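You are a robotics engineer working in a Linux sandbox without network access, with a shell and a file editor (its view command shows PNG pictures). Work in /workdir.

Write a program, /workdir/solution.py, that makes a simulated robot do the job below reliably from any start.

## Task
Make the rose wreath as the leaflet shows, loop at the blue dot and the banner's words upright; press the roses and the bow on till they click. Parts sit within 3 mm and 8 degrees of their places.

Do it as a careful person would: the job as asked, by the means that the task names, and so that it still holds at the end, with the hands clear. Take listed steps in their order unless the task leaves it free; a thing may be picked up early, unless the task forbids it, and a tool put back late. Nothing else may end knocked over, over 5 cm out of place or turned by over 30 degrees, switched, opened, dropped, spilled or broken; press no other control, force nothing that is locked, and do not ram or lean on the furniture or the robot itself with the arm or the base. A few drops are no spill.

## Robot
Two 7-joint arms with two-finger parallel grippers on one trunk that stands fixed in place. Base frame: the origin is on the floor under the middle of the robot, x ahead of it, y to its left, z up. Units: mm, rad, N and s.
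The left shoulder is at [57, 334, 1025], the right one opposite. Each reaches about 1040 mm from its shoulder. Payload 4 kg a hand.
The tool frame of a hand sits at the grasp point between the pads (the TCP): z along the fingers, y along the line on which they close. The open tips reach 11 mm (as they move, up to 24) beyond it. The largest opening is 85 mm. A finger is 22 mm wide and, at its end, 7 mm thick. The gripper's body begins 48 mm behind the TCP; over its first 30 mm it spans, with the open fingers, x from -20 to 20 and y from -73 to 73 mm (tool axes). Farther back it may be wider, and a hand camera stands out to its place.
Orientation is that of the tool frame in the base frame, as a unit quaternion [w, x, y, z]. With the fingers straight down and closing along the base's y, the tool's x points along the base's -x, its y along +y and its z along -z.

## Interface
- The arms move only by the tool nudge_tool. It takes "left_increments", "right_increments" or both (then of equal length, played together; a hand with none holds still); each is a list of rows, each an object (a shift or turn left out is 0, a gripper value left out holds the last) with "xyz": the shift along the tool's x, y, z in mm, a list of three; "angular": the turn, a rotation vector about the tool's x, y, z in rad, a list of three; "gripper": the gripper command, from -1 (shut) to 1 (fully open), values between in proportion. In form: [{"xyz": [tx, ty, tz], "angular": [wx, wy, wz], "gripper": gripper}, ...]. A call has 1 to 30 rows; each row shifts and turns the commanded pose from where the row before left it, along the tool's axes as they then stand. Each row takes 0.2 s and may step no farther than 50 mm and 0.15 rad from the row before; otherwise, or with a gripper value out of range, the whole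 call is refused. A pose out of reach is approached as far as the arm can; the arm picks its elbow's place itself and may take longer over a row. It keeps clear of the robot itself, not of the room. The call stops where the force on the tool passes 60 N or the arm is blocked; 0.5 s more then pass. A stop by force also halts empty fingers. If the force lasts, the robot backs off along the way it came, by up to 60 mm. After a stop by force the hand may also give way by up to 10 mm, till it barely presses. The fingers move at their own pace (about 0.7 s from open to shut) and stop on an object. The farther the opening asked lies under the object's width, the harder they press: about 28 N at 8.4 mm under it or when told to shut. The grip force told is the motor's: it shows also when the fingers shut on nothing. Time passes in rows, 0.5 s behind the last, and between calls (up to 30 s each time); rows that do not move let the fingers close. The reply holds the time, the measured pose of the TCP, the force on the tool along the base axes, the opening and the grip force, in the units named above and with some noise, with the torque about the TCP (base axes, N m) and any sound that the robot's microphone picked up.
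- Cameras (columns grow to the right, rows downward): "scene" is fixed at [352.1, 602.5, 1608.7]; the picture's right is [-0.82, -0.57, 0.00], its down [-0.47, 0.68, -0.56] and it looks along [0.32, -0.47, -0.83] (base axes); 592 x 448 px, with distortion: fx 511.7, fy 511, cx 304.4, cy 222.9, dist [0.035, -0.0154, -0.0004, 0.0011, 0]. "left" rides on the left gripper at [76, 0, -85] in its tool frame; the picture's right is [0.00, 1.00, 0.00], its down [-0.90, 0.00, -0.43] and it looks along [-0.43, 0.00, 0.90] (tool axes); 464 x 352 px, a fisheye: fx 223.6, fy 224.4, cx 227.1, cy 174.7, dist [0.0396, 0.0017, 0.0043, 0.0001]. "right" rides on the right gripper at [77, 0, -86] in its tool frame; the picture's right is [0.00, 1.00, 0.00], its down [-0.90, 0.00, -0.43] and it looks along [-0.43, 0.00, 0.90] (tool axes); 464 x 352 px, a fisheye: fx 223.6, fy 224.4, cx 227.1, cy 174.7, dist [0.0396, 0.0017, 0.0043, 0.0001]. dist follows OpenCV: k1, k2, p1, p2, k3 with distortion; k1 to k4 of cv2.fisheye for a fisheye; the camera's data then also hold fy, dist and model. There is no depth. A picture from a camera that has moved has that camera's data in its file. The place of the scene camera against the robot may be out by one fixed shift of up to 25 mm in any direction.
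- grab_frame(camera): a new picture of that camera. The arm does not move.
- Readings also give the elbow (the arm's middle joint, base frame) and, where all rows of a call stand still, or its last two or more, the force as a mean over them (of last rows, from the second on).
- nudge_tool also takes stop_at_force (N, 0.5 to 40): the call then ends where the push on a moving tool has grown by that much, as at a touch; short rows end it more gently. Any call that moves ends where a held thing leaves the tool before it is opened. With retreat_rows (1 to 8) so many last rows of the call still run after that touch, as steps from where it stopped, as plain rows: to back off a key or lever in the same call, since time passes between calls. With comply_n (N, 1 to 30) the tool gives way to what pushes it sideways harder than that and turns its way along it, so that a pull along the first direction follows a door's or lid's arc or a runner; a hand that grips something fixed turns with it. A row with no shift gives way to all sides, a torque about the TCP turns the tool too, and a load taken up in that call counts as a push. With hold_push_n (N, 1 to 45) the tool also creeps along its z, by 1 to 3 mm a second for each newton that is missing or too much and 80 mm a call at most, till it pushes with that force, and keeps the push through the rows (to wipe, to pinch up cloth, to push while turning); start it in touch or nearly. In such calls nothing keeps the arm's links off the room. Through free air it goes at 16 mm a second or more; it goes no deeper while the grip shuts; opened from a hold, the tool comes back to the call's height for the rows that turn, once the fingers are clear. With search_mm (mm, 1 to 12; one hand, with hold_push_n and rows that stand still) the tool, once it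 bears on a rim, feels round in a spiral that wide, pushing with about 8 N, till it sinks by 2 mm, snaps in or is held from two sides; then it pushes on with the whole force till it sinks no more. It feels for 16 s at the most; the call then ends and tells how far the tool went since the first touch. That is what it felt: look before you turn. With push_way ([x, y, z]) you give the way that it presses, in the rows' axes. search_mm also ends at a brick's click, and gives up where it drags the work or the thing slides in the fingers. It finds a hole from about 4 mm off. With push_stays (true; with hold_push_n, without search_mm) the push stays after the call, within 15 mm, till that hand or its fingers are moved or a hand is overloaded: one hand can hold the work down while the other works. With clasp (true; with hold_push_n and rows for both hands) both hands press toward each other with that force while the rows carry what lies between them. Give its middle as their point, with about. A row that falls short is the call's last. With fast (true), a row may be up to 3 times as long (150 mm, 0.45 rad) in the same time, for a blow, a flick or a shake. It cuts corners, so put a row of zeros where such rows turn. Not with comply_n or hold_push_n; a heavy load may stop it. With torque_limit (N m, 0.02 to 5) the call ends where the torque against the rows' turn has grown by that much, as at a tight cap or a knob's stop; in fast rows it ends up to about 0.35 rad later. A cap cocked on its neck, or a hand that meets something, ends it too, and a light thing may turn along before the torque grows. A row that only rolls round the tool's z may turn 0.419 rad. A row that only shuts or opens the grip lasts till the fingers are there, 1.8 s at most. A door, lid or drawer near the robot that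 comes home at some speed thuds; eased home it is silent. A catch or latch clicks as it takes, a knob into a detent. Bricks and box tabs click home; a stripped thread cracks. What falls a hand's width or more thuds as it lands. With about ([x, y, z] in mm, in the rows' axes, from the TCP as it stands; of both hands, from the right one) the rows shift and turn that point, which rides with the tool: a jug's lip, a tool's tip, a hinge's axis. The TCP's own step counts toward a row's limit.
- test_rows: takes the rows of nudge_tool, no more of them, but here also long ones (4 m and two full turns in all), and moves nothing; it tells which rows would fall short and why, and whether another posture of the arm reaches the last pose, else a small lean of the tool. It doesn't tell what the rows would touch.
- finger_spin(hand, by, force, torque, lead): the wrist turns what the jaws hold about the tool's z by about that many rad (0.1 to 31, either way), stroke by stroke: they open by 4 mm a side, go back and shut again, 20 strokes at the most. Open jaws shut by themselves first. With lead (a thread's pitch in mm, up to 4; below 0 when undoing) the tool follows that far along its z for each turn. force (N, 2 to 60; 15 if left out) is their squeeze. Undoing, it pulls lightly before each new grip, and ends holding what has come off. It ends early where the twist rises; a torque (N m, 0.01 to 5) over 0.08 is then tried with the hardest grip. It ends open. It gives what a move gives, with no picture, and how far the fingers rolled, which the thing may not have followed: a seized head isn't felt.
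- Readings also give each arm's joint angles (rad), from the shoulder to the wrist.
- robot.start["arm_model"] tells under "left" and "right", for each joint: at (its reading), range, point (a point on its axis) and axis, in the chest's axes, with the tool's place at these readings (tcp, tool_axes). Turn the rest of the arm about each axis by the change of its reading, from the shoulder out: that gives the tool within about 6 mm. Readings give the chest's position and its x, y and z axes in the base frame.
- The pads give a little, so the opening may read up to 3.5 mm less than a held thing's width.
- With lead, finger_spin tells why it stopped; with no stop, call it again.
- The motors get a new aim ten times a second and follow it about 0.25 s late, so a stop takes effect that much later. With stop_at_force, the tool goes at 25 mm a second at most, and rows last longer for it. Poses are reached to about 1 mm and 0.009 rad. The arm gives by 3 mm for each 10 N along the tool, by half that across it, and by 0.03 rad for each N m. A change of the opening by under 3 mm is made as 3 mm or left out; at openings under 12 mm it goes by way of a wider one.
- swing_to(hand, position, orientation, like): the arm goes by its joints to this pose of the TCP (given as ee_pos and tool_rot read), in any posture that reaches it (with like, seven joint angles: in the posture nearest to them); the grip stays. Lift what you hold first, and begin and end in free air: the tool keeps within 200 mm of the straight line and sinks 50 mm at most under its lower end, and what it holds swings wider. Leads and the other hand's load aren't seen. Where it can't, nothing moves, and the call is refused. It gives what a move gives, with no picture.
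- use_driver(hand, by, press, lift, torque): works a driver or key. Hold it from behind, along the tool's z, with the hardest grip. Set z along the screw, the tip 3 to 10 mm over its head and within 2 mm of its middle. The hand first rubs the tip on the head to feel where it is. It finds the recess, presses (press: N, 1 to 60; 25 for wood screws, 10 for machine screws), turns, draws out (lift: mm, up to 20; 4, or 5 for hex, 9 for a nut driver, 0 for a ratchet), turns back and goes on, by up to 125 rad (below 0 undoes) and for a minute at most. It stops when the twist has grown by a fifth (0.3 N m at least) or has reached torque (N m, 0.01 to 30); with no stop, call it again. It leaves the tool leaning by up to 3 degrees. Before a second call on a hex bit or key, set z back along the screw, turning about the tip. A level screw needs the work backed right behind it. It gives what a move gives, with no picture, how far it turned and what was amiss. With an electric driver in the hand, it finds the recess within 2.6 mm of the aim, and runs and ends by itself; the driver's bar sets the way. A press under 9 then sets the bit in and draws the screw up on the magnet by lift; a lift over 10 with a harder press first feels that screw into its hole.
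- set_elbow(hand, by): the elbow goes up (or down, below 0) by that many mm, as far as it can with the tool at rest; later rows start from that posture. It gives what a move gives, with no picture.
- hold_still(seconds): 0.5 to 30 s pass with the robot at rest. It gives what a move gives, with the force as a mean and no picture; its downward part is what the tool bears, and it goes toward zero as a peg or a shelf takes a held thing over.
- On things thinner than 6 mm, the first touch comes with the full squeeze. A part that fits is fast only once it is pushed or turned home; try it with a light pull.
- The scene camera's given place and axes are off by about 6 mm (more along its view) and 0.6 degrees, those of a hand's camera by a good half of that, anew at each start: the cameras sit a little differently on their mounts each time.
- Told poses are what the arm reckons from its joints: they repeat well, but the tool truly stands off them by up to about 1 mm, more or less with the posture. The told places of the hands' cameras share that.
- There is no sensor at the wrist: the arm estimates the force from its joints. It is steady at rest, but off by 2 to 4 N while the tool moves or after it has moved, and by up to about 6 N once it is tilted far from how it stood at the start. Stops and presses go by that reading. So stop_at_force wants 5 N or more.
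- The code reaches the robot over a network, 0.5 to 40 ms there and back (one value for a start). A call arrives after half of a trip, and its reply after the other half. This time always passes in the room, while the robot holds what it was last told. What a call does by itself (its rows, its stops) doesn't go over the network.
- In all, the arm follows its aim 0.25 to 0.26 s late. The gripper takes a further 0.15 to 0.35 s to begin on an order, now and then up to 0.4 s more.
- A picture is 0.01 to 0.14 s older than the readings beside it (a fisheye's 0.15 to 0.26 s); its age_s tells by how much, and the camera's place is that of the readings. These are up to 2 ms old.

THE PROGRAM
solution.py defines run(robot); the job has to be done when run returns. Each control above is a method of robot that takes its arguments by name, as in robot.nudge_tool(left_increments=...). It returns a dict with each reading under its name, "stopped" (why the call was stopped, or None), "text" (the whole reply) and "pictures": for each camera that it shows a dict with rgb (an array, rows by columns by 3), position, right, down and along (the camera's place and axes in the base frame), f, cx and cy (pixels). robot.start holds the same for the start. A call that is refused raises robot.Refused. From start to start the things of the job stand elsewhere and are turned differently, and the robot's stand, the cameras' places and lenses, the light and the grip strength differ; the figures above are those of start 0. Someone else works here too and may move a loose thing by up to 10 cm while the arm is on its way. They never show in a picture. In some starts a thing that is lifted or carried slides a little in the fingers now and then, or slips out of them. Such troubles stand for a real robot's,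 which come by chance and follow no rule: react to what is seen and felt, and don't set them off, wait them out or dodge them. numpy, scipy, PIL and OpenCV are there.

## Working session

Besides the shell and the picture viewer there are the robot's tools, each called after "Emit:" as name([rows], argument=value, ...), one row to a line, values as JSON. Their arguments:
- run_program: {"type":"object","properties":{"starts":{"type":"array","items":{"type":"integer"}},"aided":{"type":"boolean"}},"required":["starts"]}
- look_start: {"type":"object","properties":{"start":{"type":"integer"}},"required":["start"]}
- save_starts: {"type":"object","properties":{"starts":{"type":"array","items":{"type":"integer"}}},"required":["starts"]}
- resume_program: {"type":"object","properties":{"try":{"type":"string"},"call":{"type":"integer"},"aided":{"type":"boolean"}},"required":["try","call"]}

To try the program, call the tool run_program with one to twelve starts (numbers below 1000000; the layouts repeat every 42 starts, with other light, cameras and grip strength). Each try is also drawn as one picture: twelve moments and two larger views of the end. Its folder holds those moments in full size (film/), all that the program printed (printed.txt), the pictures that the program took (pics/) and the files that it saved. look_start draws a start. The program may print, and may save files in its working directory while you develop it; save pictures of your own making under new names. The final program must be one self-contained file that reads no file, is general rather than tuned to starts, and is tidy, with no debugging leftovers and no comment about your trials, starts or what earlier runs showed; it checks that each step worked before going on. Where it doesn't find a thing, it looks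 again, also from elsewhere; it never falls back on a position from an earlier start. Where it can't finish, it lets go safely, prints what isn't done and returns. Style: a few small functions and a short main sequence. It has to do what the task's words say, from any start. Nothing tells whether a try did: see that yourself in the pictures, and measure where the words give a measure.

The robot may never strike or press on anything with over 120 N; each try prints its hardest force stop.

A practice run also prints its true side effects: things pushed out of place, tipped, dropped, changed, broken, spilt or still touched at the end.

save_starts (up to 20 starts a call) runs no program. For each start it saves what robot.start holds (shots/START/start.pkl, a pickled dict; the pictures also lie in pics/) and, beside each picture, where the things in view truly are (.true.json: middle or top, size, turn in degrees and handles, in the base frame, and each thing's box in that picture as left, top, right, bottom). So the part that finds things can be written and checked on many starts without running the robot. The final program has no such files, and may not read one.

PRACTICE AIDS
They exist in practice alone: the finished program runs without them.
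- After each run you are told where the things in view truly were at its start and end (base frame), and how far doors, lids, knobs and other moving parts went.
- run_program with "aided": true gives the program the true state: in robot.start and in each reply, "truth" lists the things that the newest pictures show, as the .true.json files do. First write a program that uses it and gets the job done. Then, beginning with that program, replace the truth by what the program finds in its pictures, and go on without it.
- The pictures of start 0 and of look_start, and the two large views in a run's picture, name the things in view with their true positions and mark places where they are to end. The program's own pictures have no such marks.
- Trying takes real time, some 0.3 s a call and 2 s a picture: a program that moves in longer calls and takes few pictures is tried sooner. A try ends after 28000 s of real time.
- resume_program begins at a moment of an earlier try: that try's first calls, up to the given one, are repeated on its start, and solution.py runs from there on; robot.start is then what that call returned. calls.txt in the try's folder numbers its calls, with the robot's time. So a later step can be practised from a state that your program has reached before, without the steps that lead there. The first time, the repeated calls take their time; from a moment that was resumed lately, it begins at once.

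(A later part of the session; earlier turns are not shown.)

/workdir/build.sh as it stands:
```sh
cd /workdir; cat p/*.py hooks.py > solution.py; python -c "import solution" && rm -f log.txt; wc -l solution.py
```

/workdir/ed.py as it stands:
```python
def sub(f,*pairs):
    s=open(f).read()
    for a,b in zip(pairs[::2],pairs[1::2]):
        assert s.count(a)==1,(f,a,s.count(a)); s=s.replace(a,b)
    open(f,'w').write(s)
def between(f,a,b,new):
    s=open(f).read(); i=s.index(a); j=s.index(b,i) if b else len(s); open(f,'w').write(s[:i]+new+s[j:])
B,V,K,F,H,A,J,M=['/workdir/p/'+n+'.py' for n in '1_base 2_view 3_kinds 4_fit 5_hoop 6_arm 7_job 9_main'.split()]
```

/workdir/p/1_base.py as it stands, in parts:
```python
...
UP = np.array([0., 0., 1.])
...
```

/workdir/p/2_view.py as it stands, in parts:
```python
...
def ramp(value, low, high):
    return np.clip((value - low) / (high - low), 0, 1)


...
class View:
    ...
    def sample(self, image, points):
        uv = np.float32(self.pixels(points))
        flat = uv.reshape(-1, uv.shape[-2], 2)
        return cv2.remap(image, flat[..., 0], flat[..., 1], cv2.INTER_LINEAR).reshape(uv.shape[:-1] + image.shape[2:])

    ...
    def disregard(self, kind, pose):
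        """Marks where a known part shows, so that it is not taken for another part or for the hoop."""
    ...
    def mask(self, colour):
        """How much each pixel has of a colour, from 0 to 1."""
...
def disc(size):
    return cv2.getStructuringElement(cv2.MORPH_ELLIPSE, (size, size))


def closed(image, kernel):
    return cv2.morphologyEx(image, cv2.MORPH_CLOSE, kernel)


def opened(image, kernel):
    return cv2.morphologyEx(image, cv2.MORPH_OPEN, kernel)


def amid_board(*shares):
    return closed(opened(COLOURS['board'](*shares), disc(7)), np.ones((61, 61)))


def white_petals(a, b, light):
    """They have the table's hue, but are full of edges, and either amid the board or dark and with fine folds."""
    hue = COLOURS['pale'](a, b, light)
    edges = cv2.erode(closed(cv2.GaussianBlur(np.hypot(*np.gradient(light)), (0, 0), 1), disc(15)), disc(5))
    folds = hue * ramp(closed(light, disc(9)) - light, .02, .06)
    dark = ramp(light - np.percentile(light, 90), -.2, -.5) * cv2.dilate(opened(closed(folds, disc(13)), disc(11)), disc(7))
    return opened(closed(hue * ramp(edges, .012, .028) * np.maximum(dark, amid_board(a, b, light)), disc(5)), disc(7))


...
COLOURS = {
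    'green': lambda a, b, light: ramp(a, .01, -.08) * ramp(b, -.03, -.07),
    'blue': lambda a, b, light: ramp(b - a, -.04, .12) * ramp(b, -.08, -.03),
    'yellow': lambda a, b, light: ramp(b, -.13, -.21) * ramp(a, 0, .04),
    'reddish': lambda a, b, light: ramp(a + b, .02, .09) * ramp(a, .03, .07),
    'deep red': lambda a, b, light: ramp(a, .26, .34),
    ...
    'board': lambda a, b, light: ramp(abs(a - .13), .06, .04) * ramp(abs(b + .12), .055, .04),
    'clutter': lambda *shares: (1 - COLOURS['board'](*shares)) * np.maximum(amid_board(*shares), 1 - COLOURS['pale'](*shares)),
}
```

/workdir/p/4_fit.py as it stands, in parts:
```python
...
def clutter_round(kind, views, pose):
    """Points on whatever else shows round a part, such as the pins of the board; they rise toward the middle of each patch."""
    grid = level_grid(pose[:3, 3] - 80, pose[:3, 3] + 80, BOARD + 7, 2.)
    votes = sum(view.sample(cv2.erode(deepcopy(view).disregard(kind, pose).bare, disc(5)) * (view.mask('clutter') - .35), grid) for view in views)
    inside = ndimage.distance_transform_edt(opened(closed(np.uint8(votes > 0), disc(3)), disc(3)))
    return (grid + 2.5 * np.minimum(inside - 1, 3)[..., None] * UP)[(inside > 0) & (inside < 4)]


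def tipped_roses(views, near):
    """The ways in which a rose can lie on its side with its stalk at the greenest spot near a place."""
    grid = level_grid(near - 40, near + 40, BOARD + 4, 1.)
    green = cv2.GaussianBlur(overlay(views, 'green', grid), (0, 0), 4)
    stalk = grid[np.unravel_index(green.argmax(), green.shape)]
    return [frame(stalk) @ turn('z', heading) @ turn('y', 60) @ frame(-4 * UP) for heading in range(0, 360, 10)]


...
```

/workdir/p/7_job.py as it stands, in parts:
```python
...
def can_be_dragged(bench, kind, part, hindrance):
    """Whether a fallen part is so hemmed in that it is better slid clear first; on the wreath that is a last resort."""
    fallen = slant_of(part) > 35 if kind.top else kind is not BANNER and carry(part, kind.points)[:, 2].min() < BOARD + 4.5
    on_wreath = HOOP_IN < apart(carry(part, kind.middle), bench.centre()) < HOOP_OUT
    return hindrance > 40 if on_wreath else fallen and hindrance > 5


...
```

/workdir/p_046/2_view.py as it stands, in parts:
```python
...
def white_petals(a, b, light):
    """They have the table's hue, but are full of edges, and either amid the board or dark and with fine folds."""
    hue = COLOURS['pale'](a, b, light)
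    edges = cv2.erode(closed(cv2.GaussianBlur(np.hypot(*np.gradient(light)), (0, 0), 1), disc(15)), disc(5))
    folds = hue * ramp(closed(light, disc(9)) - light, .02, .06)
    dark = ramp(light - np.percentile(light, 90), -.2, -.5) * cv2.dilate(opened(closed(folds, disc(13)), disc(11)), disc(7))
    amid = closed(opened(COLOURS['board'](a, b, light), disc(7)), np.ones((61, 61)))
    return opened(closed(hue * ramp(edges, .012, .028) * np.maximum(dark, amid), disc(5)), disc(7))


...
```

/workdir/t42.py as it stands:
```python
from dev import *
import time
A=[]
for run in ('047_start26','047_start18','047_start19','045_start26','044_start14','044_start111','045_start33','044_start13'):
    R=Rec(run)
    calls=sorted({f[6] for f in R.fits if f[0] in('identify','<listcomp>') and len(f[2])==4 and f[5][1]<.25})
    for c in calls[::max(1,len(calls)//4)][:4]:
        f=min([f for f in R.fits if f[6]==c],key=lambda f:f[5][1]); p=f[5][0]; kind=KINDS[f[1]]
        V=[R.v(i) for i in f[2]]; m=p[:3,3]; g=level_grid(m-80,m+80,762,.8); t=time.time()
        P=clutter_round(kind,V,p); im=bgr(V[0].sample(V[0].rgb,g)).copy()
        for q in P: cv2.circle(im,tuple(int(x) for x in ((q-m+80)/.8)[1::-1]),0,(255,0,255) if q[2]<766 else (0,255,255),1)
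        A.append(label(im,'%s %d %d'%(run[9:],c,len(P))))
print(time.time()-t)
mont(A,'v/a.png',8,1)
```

View /workdir/v/a.png

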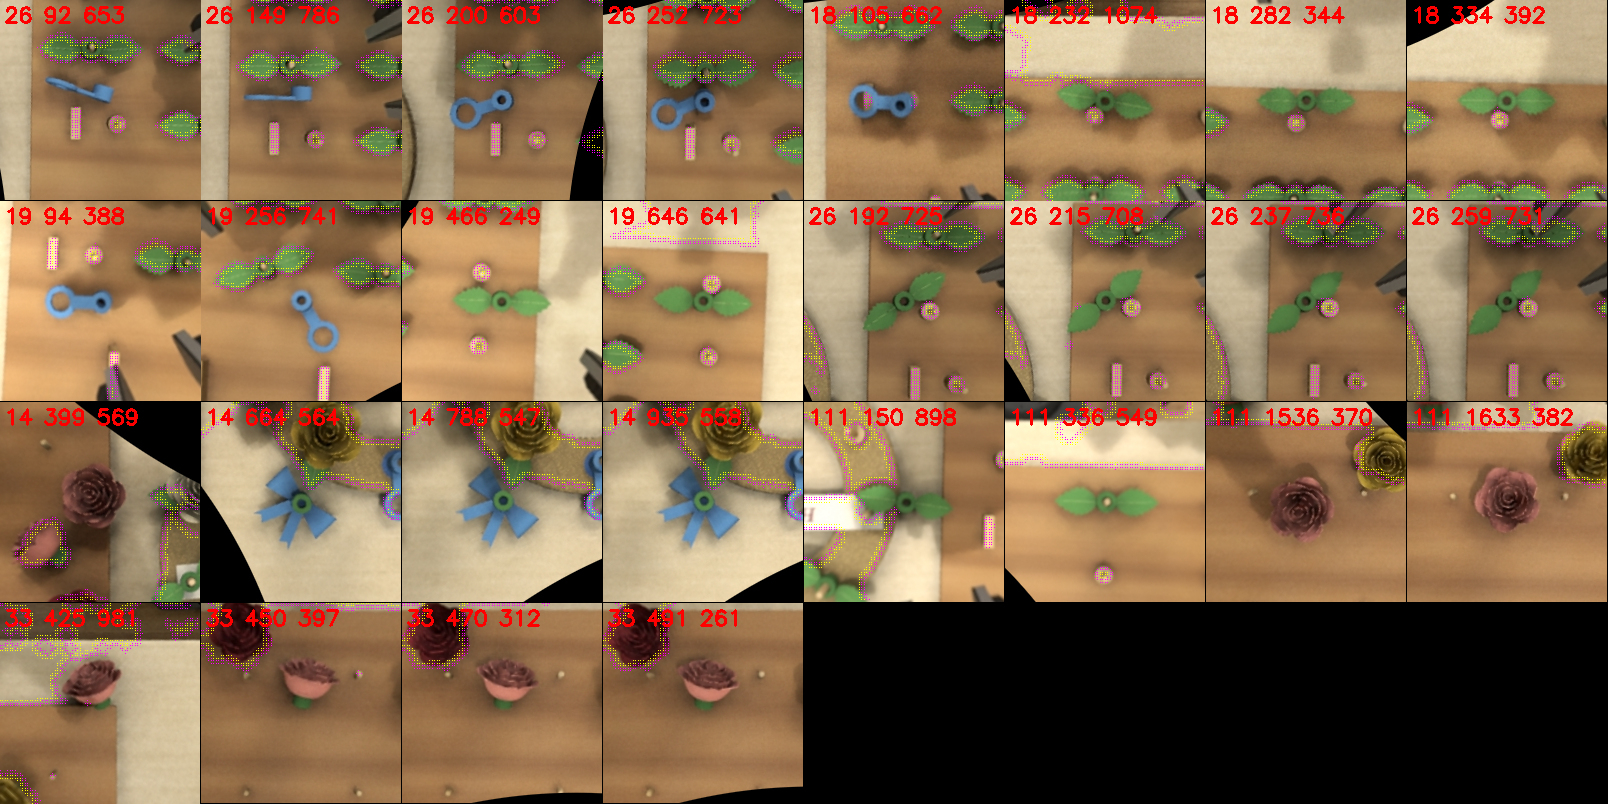

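```bash
cd /workdir && python - <<'E'
from ed import *
sub(V,'''def amid_board(*shares):
    return closed(opened(COLOURS['board'](*shares), disc(7)), np.ones((61, 61)))
''','''def clutter(*shares):
    """Coloured things, and small pale ones on the board."""
    board, coloured = COLOURS['board'](*shares), np.max([COLOURS[colour](*shares) for colour in ('green', 'blue', 'yellow', 'reddish')], 0)
    return (1 - board) * closed(np.maximum(board, coloured), disc(25))
''',
"""    return opened(closed(hue * ramp(edges, .012, .028) * np.maximum(dark, amid_board(a, b, light)), disc(5)), disc(7))
""","""    amid = closed(opened(COLOURS['board'](a, b, light), disc(7)), np.ones((61, 61)))
    return opened(closed(hue * ramp(edges, .012, .028) * np.maximum(dark, amid), disc(5)), disc(7))
""",
"""    'clutter': lambda *shares: (1 - COLOURS['board'](*shares)) * np.maximum(amid_board(*shares), 1 - COLOURS['pale'](*shares)),
""","""    'clutter': clutter,
""")
between(F,"    votes = sum(view.sample(cv2.erode(deepcopy","def tipped_roses",'''    votes = 0
    for view in views:
        free = cv2.erode(deepcopy(view).disregard(kind, pose).bare, disc(7))
        votes = votes + view.sample(free * (cv2.dilate(view.mask('clutter'), disc(3)) - .45), grid)
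    inside = ndimage.distance_transform_edt(closed(np.uint8(votes > .3), disc(3)))
    return (grid + 3 * np.clip(inside - 2, 0, 2)[..., None] * UP)[(inside > 0) & (inside < 4.5)]


''')
E
python t42.py
```

```text
0.0773465633392334
```

View /workdir/v/a.png

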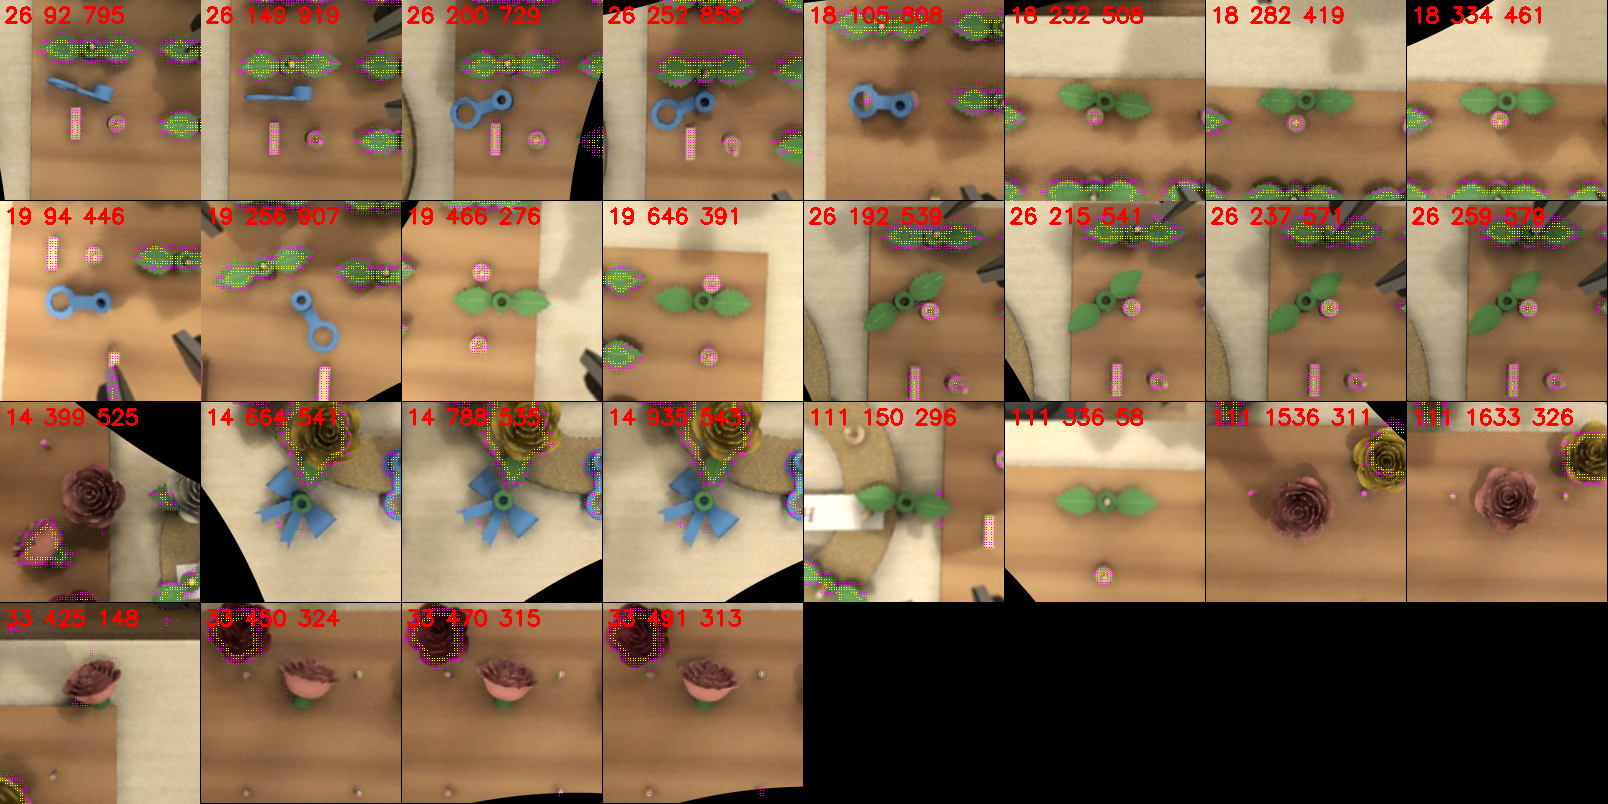

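```bash
cd /workdir && python - <<'E'
from ed import *
sub(J,"fallen and hindrance > 5","fallen and hindrance > (15 if kind in ROSES else 5)")
E
sh build.sh
```

```text
1523 solution.py
```

Emit:
run_program(starts=[26,18,19])

```text
start 26: the program ran to its end; ended at 1799 s after 980 calls; force stops 0; side effects: none; picture: runs/048_start26/film.png
truly, at the start (base frame, mm): wreath hoop middle [591.0, 10.0, 765.0], turned -95.0 degrees; greeting banner middle [677.0, 298.0, 769.0], turned -91.0 degrees; hanging loop middle [582.0, 210.0, 769.0], turned 179.0 degrees; leaf pair middle [469.0, 393.0, 768.0], turned -91.0 degrees; leaf pair middle [467.0, 301.0, 768.0], turned -91.0 degrees; leaf pair middle [466.0, 209.0, 768.0], turned -91.0 degrees; leaf pair middle [527.0, 392.0, 768.0], turned -91.0 degrees; leaf pair middle [525.0, 300.0, 768.0], turned -91.0 degrees; leaf pair middle [524.0, 208.0, 768.0], turned -91.0 degrees; leaf pair middle [585.0, 391.0, 768.0], turned -91.0 degrees; leaf pair middle [583.0, 299.0, 768.0], turned -91.0 degrees; wreath rose middle [585.0, -306.0, 774.0], turned -124.0 degrees; wreath rose middle [518.0, -224.0, 774.0], turned 147.0 degrees; wreath rose middle [701.0, -281.0, 774.0], turned 93.0 degrees; wreath rose middle [457.0, -361.0, 774.0], turned 179.0 degrees; wreath rose middle [594.0, -416.0, 774.0], turned 4.0 degrees
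truly, at the end (base frame, mm): wreath hoop middle [594.0, 13.0, 765.0], turned -95.0 degrees; greeting banner middle [610.0, 13.0, 761.0], turned -94.0 degrees; hanging loop middle [705.0, 5.0, 765.0], turned -93.0 degrees; leaf pair middle [660.0, -51.0, 767.0], turned 156.0 degrees; leaf pair middle [505.0, -11.0, 767.0], turned -144.0 degrees; leaf pair middle [541.0, -63.0, 767.0], turned -105.0 degrees; leaf pair middle [670.0, 67.0, 767.0], turned -125.0 degrees; leaf pair middle [554.0, 98.0, 767.0], turned -44.0 degrees; leaf pair middle [603.0, -78.0, 767.0], turned -64.0 degrees; leaf pair middle [617.0, 104.0, 767.0], turned 96.0 degrees; leaf pair middle [510.0, 52.0, 767.0], turned -4.0 degrees; wreath rose middle [585.0, -306.0, 774.0], turned -124.0 degrees; wreath rose middle [518.0, -224.0, 774.0], turned 147.0 degrees; wreath rose middle [701.0, -281.0, 774.0], turned 93.0 degrees; wreath rose middle [457.0, -361.0, 774.0], turned 179.0 degrees; wreath rose middle [594.0, -416.0, 774.0], turned 4.0 degrees
Peg 1: the left arm was stopped: TEST DROP.
Peg 3: the left arm was stopped: TEST DROP.
Peg 3: the fingers met something beside the leaf pair.
Peg 3: the fingers met something beside the leaf pair.
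Peg 3: the fingers met something beside the leaf pair.
Peg 5: the left arm was stopped: TEST DROP.
Peg 6: the left arm was stopped: TEST DROP.
Peg 8: the left arm was stopped: TEST DROP.
Peg 8: the leaf pair is not in the fingers.
Peg 8: the fingers met something beside the leaf pair.

start 18: the program ran to its end; ended at 2297 s after 1160 calls; force stops 0; side effects: none; picture: runs/048_start18/film.png
truly, at the start (base frame, mm): wreath hoop middle [675.0, -77.0, 765.0], turned -92.0 degrees; greeting banner middle [735.0, 205.0, 769.0], turned -90.0 degrees; hanging loop middle [641.0, 116.0, 769.0], turned 180.0 degrees; leaf pair middle [525.0, 297.0, 768.0], turned -90.0 degrees; leaf pair middle [525.0, 205.0, 768.0], turned -90.0 degrees; leaf pair middle [525.0, 113.0, 768.0], turned -90.0 degrees; leaf pair middle [583.0, 297.0, 768.0], turned -90.0 degrees; leaf pair middle [583.0, 205.0, 768.0], turned -90.0 degrees; leaf pair middle [583.0, 113.0, 768.0], turned -90.0 degrees; leaf pair middle [641.0, 297.0, 768.0], turned -90.0 degrees; leaf pair middle [641.0, 205.0, 768.0], turned -90.0 degrees; wreath rose middle [646.0, -357.0, 774.0], turned -17.0 degrees; wreath rose middle [520.0, -312.0, 774.0], turned -158.0 degrees; wreath rose middle [819.0, -376.0, 765.0], turned 46.0 degrees; wreath rose middle [586.0, -521.0, 774.0], turned -140.0 degrees; wreath rose middle [670.0, -486.0, 774.0], turned -67.0 degrees
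truly, at the end (base frame, mm): wreath hoop middle [593.0, -91.0, 765.0], turned -91.0 degrees; greeting banner middle [609.0, -91.0, 761.0], turned -91.0 degrees; hanging loop middle [704.0, -94.0, 765.0], turned -91.0 degrees; leaf pair middle [531.0, 160.0, 760.0], turned -82.0 degrees; leaf pair middle [513.0, 150.0, 768.0], turned -127.0 degrees; leaf pair middle [585.0, 328.0, 768.0], turned -94.0 degrees; leaf pair middle [653.0, 174.0, 760.0], turned 133.0 degrees; leaf pair middle [665.0, -33.0, 767.0], turned 59.0 degrees; leaf pair middle [643.0, 324.0, 768.0], turned -94.0 degrees; leaf pair middle [611.0, -1.0, 767.0], turned 99.0 degrees; wreath rose middle [646.0, -357.0, 774.0], turned -17.0 degrees; wreath rose middle [520.0, -312.0, 774.0], turned -158.0 degrees; wreath rose middle [819.0, -376.0, 765.0], turned 46.0 degrees; wreath rose middle [586.0, -521.0, 774.0], turned -140.0 degrees; wreath rose middle [670.0, -486.0, 774.0], turned -67.0 degrees; wreath rose middle [769.0, -259.0, 774.0], turned 110.0 degrees
Peg 1: the left arm was stopped: TEST DROP.
Peg 1: the leaf pair could not be taken the right way round.
Peg 1: the leaf pair could not be taken the right way round.
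Peg 1: the leaf pair could not be taken the right way round.
Peg 2: the left arm was stopped: TEST DROP.
Peg 2: the leaf pair could not be taken the right way round.
Peg 3: the left arm was stopped: TEST DROP.
Peg 3: the fingers met something beside the leaf pair.
Peg 3: the fingers met something beside the leaf pair.
Peg 3: the left arm was stopped: stopped in row 4 (left hand): the held thing left the tool; the commanded pose is now the measured one.
Peg 3: the left arm was stopped: stopped in row 4 (left hand): the held thing left the tool; the commanded pose is now the measured one.
Peg 3: the leaf pair could not be taken the right way round.
Peg 3: the fingers met something beside the leaf pair.
Peg 3: the fingers met something beside the leaf pair.
Stopped: the leaf pair for peg 3 could not be put on.
Not done: leaf pair on peg 3, leaf pair on peg 4, leaf pair on peg 5, leaf pair on peg 6, leaf pair on peg 7, leaf pair on peg 8

start 19: the program ran to its end; ended at 1971 s after 1041 calls; force stops 0; side effects: none; picture: runs/048_start19/film.png
truly, at the start (base frame, mm): wreath hoop middle [623.0, -47.0, 765.0], turned -91.0 degrees; greeting banner middle [740.0, 244.0, 769.0], turned -93.0 degrees; hanging loop middle [641.0, 160.0, 769.0], turned 177.0 degrees; leaf pair middle [535.0, 348.0, 768.0], turned -93.0 degrees; leaf pair middle [530.0, 256.0, 768.0], turned -93.0 degrees; leaf pair middle [525.0, 164.0, 768.0], turned -93.0 degrees; leaf pair middle [593.0, 344.0, 768.0], turned -93.0 degrees; leaf pair middle [588.0, 252.0, 768.0], turned -93.0 degrees; leaf pair middle [583.0, 161.0, 768.0], turned -93.0 degrees; leaf pair middle [651.0, 341.0, 768.0], turned -93.0 degrees; leaf pair middle [646.0, 249.0, 768.0], turned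 -93.0 degrees; wreath rose middle [672.0, -344.0, 774.0], turned -65.0 degrees; wreath rose middle [543.0, -211.0, 774.0], turned -23.0 degrees; wreath rose middle [749.0, -362.0, 774.0], turned 30.0 degrees; wreath rose middle [562.0, -512.0, 765.0], turned -156.0 degrees; wreath rose middle [595.0, -382.0, 774.0], turned 84.0 degrees
truly, at the end (base frame, mm): wreath hoop middle [623.0, -46.0, 765.0], turned -91.0 degrees; greeting banner middle [639.0, -46.0, 761.0], turned -91.0 degrees; hanging loop middle [735.0, -48.0, 765.0], turned -90.0 degrees; leaf pair middle [696.0, 12.0, 767.0], turned 59.0 degrees; leaf pair middle [530.0, 256.0, 768.0], turned -93.0 degrees; leaf pair middle [525.0, 164.0, 768.0], turned -93.0 degrees; leaf pair middle [578.0, 36.0, 767.0], turned -41.0 degrees; leaf pair middle [588.0, 252.0, 768.0], turned -93.0 degrees; leaf pair middle [583.0, 161.0, 768.0], turned -93.0 degrees; leaf pair middle [641.0, 45.0, 767.0], turned -80.0 degrees; leaf pair middle [722.0, 255.0, 760.0], turned 171.0 degrees; wreath rose middle [672.0, -344.0, 774.0], turned -65.0 degrees; wreath rose middle [543.0, -211.0, 774.0], turned -23.0 degrees; wreath rose middle [749.0, -362.0, 774.0], turned 30.0 degrees; wreath rose middle [562.0, -512.0, 765.0], turned -156.0 degrees; wreath rose middle [595.0, -382.0, 774.0], turned 84.0 degrees
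Peg 1: the left arm was stopped: TEST DROP.
Peg 1: the leaf pair could not be taken the right way round.
Peg 2: the left arm was stopped: TEST DROP.
Peg 2: the leaf pair could not be taken the right way round.
Peg 2: the leaf pair could not be taken the right way round.
Peg 3: the left arm was stopped: TEST DROP.
Peg 3: the leaf pair could not be taken the right way round.
Peg 3: the leaf pair could not be taken the right way round.
Peg 4: the left arm was stopped: TEST DROP.
Peg 4: the leaf pair could not be taken the right way round.
Peg 4: the left arm did not get to [605. 262. 843.].
Peg 4: the left arm did not get to [559. 306. 843.].
Peg 4: the left arm did not get to [557. 305. 843.].
Peg 4: the left arm did not get to [558. 306. 843.].
Peg 4: the left arm did not get to [557. 305. 843.].
Peg 4: the left arm did not get to [557. 305. 843.].
Stopped: the leaf pair for peg 4 could not be put on.
Not done: leaf pair on peg 4, leaf pair on peg 5, leaf pair on peg 6, leaf pair on peg 7, leaf pair on peg 8
```

```bash
cd /workdir; grep -h "plan\|drag \|set down\|gripped\|!!\|=====" runs/048_start19/log.txt | sed -n '/leaf pair 1/,$p' | cut -c1-125 | sed 's/leaf pair //' | head -75
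```

```text
c90 ===== 1 t 125.60
c93 plan <651.5 342.1 762.2|87.1 -0.0 -0.0> 0.06 True 1.75 0.00 [267.1 -0.2 -3.0]
c95 plan <651.3 342.1 761.5|86.8 0.0 -0.0> 0.07 True 1.16 0.00 [266.8 0.2 3.0]
c100 gripped 16.00 31.30
c101 !! Peg 1: the left arm was stopped: TEST DROP.
c118 plan <643.4 344.7 760.2|84.9 -3.2 -53.6> 0.11 False 39.69 14.08 [90.1 -5.0 16.4]
c118 drag [-30.9 8.3 0.0] <640.4 344.9 794.7|-63.3 0.0 180.0>
c133 plan <622.5 349.3 761.3|80.0 -1.6 -179.6> 0.14 False 46.95 22.89 [80.1 2.2 3.0]
c133 drag [16.0 27.7 0.0] <623.6 350.4 786.9|-138.3 15.0 -180.0>
c147 plan <637.9 372.3 762.2|82.6 -0.7 -177.1> 0.06 False 36.97 12.61 [82.5 6.0 2.1]
c150 plan <637.8 372.4 762.5|82.8 -0.3 -179.4> 0.06 False 35.10 11.50 [82.7 5.3 -0.1]
c153 gripped 16.00 30.40
c154 set down <685.9 257.1 795.9|-110.9 74.3 -143.2> [220.2 36.8 -62.4]
c169 plan <706.0 289.6 762.6|64.7 0.4 -179.0> 0.07 False 30.14 5.22 [64.5 18.1 -7.6]
c169 drag [-16.0 27.7 0.0] <705.9 289.6 786.9|-56.5 0.0 180.0>
c184 plan <711.4 346.2 762.4|18.7 0.2 178.4> 0.06 False 40.33 14.53 [198.9 2.9 -4.1]
c184 drag [8.3 30.9 0.0] <713.9 348.9 787.7|-131.8 10.0 -180.0>
c198 plan <718.9 373.2 762.4|-162.7 -0.3 -177.8> 0.06 False 30.15 4.52 [197.3 0.7 0.6]
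c200 plan <718.9 372.9 762.9|-162.7 0.0 -180.0> 0.06 False 28.02 4.53 [197.3 -0.0 -0.0]
c205 gripped 16.00 31.00
c206 set down <689.0 262.5 795.5|60.7 70.1 152.6> [79.8 -72.4 0.6]
c210 !! Peg 1: the could not be taken the right way round.
c226 plan <592.4 345.0 760.3|-90.5 -0.5 -8.3> 0.08 True 10.05 8.97 [269.5 -0.4 5.3]
c226 drag [-32.0 0.0 0.0] <592.9 345.1 792.8|86.6 0.0 180.0>
c241 plan <535.3 348.8 761.5|87.0 -0.4 0.5> 0.08 True 5.68 3.63 [87.1 -5.1 -2.7]
c243 plan <535.4 348.7 761.6|87.0 -0.0 0.0> 0.08 True 4.56 3.50 [86.9 -4.8 3.3]
c248 gripped 16.00 30.70
c260 ===== 2 t 466.20
c263 plan <677.2 235.2 756.9|61.3 -4.6 0.7> 0.09 True 0.02 0.00 [241.3 0.0 0.0]
c265 plan <677.2 234.8 756.0|61.4 -0.0 -0.0> 0.11 True 0.01 0.00 [241.4 0.0 0.0]
c269 gripped 16.00 30.30
c270 !! Peg 2: the left arm was stopped: TEST DROP.
c287 plan <687.1 246.3 762.1|-121.7 -1.4 179.6> 0.06 False 30.13 6.15 [238.4 -18.0 11.5]
c287 drag [16.0 -27.7 0.0] <687.0 246.3 786.4|-28.4 0.0 180.0>
c302 plan <698.6 227.8 762.2|58.2 0.4 177.2> 0.06 False 34.66 10.54 [58.2 -1.9 -2.2]
c302 drag [-30.9 -8.3 0.0] <701.3 230.4 787.7|-133.4 10.0 -180.0>
c316 plan <672.8 218.3 761.2|53.0 -0.3 176.7> 0.06 False 40.40 15.91 [232.4 -7.9 5.6]
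c318 plan <673.0 218.0 762.2|52.8 -1.0 178.1> 0.07 False 37.30 13.59 [232.4 -6.5 6.4]
c322 gripped 16.00 30.80
c323 set down <686.4 256.4 795.9|97.7 -77.6 127.6> [235.2 51.7 -50.8]
c337 plan <687.8 295.1 762.5|89.1 0.4 -179.3> 0.06 False 33.62 9.66 [269.1 -10.4 0.9]
c337 drag [-16.0 27.7 0.0] <685.6 297.0 787.0|-41.6 5.0 180.0>
c352 plan <678.1 315.3 762.6|-91.7 1.0 175.2> 0.06 False 51.61 25.36 [268.4 1.2 7.8]
c352 drag [27.7 16.0 0.0] <680.8 317.4 788.4|-146.5 10.0 -180.0>
c366 plan <701.0 327.9 762.2|-88.6 -0.1 -177.5> 0.05 False 36.92 9.63 [91.4 -0.1 0.5]
c366 drag [22.6 22.6 0.0] <700.4 324.3 787.7|78.5 10.0 180.0>
c371 !! Peg 2: the could not be taken the right way round.
c388 plan <723.6 346.8 762.5|90.7 0.1 -177.5> 0.07 False 27.65 3.27 [90.0 14.9 -0.4]
c390 plan <723.7 346.8 762.8|90.8 0.1 -177.0> 0.08 False 27.30 3.11 [90.3 9.9 0.1]
c395 gripped 16.00 30.70
c396 set down <686.4 256.4 795.8|-81.3 77.3 -126.0> [235.2 51.7 -50.8]
c411 plan <685.9 296.7 762.3|-86.7 -0.5 -176.4> 0.06 False 31.94 7.12 [273.0 -5.4 -0.9]
c413 plan <686.2 296.5 762.8|-86.7 0.3 -179.4> 0.06 False 29.56 5.66 [273.3 -4.7 -0.9]
c417 gripped 16.00 30.90
c418 set down <686.5 256.4 795.9|-95.4 74.0 -142.6> [235.2 51.7 -50.8]
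c432 plan <694.3 286.8 761.2|95.1 0.0 -178.3> 0.07 False 37.52 13.56 [95.0 4.8 2.1]
c432 drag [8.3 30.9 0.0] <693.3 288.0 786.7|-56.6 15.0 180.0>
c447 plan <701.9 315.8 761.8|-86.7 0.8 178.7> 0.06 False 34.81 10.64 [273.4 -9.2 0.8]
c447 drag [-32.0 0.0 0.0] <704.3 317.4 786.5|-146.6 5.0 -180.0>
c461 plan <687.2 316.1 762.1|-85.8 1.0 177.1> 0.06 False 37.63 12.90 [274.4 -9.2 2.2]
c461 drag [16.0 27.7 0.0] <687.2 312.4 787.7|93.6 10.0 180.0>
c476 plan <703.5 340.3 762.1|-85.3 -0.3 179.6> 0.06 False 31.36 5.83 [95.1 19.3 5.1]
c478 plan <703.5 340.5 762.5|-85.3 -0.5 178.8> 0.06 False 28.87 5.12 [94.5 19.4 2.8]
c483 gripped 16.00 30.70
c484 set down <686.2 261.4 795.2|62.1 -80.5 76.4> [145.2 -50.8 -51.7]
c488 !! Peg 2: the could not be taken the right way round.
c505 plan <675.5 297.9 753.6|137.2 0.1 1.6> 0.05 True 11.90 10.42 [137.5 4.6 9.4]
c507 plan <675.4 298.3 755.9|137.1 -0.0 0.0> 0.09 True 10.51 10.48 [137.3 -1.0 7.7]
c512 gripped 16.00 30.70
c550 ===== 3 t 1028.00
c553 plan <646.5 249.3 761.7|83.7 0.2 0.1> 0.06 True 0.07 0.00 [83.7 0.0 0.0]
c555 plan <646.7 249.5 762.4|83.4 0.0 0.0> 0.07 True 0.00 0.00 [83.4 0.0 0.0]
c558 gripped 16.00 30.90
c559 !! Peg 3: the left arm was stopped: TEST DROP.
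c575 plan <673.7 247.6 761.7|82.6 -0.3 -178.0> 0.05 False 39.12 15.36 [262.7 0.9 4.9]
```

```bash
cd /workdir && grep -B3 "did not get" runs/048_start19/log.txt | cut -c1-420 | head -12; grep -h "plan\|drag \|set down\|gripped\|!!\|=====" runs/048_start26/log.txt | sed -n '/leaf pair 3/,/leaf pair 4/p' | cut -c1-125 | sed 's/leaf pair //' | head -45
```

```text
c953 first <588.4 253.2 762.1|87.7 1.0 0.6> 0.07
c955    view 250 left [527.1 253.6 843.7] [251.6 0.1 -0.1]
c956    event None None OOR left hand out of reach, approached as far as the arm can: row 19 (row 19: joint 6, 7 at its end (1 is at the shoulder); short by 3.0 mm and 0.14 rad)[-0.396, 1.553, -2.032, 1.484, -1.55, -2.03, 3.065][-0.709, 0.25, -0.48, 1.754, 0.126, 1.162, 2.546]
c957 !! Peg 4: the left arm did not get to [605. 262. 843.].
--
c969    view 254 left [532.9 277.8 842.7] [227.2 -0.0 0.1]
c971    view 255 left [584.3 234.2 843.4] [257.3 0.1 -0.2]
c972    event None None OOR left hand out of reach, approached as far as the arm can: row 19 (row 19: joint 7 at its end (1 is at the shoulder); short by 2.0 mm and 0.105 rad)[-0.461, 1.518, -1.979, 1.51, -1.6, -1.983, 3.063][-0.709, 0.25, -0.48, 1.754, 0.126, 1.162, 2.546]
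c973 !! Peg 4: the left arm did not get to [559. 306. 843.].
--
c985    view 259 left [532.0 276.4 843.0] [228.6 0.1 0.0]
c987    view 260 left [584.5 233.9 843.4] [258.6 0.1 -0.0]
c201 ===== 3 t 310.60
c204 plan <467.6 301.6 763.7|88.9 1.1 -0.1> 0.06 True 0.00 0.00 [88.9 0.0 0.0]
c206 plan <467.6 301.7 763.4|88.8 0.0 0.0> 0.07 True 0.00 0.00 [88.8 0.0 0.0]
c211 gripped 16.10 29.20
c212 !! Peg 3: the left arm was stopped: TEST DROP.
c229 plan <478.6 287.2 754.9|67.6 -0.5 -0.4> 0.07 False 13.46 12.90 [67.6 27.7 -11.4]
c229 drag [22.6 22.6 0.0] <478.6 287.2 786.5|-151.3 0.0 180.0>
c243 plan <497.0 304.6 755.2|-113.4 -0.6 -4.4> 0.19 True 18.23 17.38 [246.6 -1.2 -2.8]
c243 drag [-22.6 -22.6 0.0] <497.2 301.7 787.6|88.6 5.0 180.0>
c258 plan <480.4 285.5 754.8|68.8 -0.4 -1.4> 0.11 True 16.93 15.88 [68.8 4.7 -1.8]
c260 plan <480.3 285.3 756.0|68.9 0.0 -0.0> 0.10 True 15.70 15.66 [68.9 4.7 -1.8]
c264 !! Peg 3: the fingers met something beside the leaf pair.
c281 plan <480.4 285.8 755.4|68.8 -0.5 -0.4> 0.09 False 29.18 28.58 [68.8 -18.6 7.2]
c281 drag [16.0 27.7 0.0] <480.4 285.8 787.0|-141.1 0.0 -180.0>
c295 plan <493.7 305.8 754.6|-111.5 -0.1 -5.8> 0.14 True 16.15 15.71 [248.5 -4.7 1.8]
c297 plan <494.3 305.7 756.0|-111.3 0.0 -0.0> 0.15 True 15.75 15.72 [248.9 -10.4 0.8]
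c299 !! Peg 3: the fingers met something beside the leaf pair.
c316 plan <494.0 305.4 754.6|-111.2 -0.2 -0.1> 0.07 False 24.40 23.36 [68.4 12.9 -8.3]
c318 plan <494.0 305.3 756.0|-111.0 -0.0 0.0> 0.09 False 23.76 23.34 [68.7 8.2 -6.4]
c321 !! Peg 3: the fingers met something beside the leaf pair.
c338 plan <493.5 305.8 754.7|-111.3 0.3 -1.5> 0.10 True 26.58 26.31 [69.1 -15.1 2.6]
c338 drag [-8.3 -30.9 0.0] <493.6 305.7 786.4|-141.8 0.0 -180.0>
c352 plan <487.9 283.1 755.1|68.5 -0.4 1.3> 0.07 True 15.58 15.37 [248.5 9.3 -3.7]
c352 drag [0.0 32.0 0.0] <487.5 279.4 787.8|83.1 10.0 180.0>
c367 plan <489.0 288.4 754.8|68.6 0.0 0.7> 0.06 True 21.02 20.35 [68.3 8.2 -6.5]
c367 drag [8.3 -30.9 0.0] <486.2 288.0 786.8|8.1 5.0 180.0>
c382 plan <526.2 300.3 763.3|-91.4 -0.4 3.7> 0.12 True 1.04 0.00 [88.6 5.0 -0.1]
c384 plan <525.8 300.2 763.5|-91.2 -0.0 0.0> 0.10 True 0.03 0.00 [88.8 0.0 0.0]
c389 gripped 16.10 29.70
c403 ===== 4 t 680.60
```

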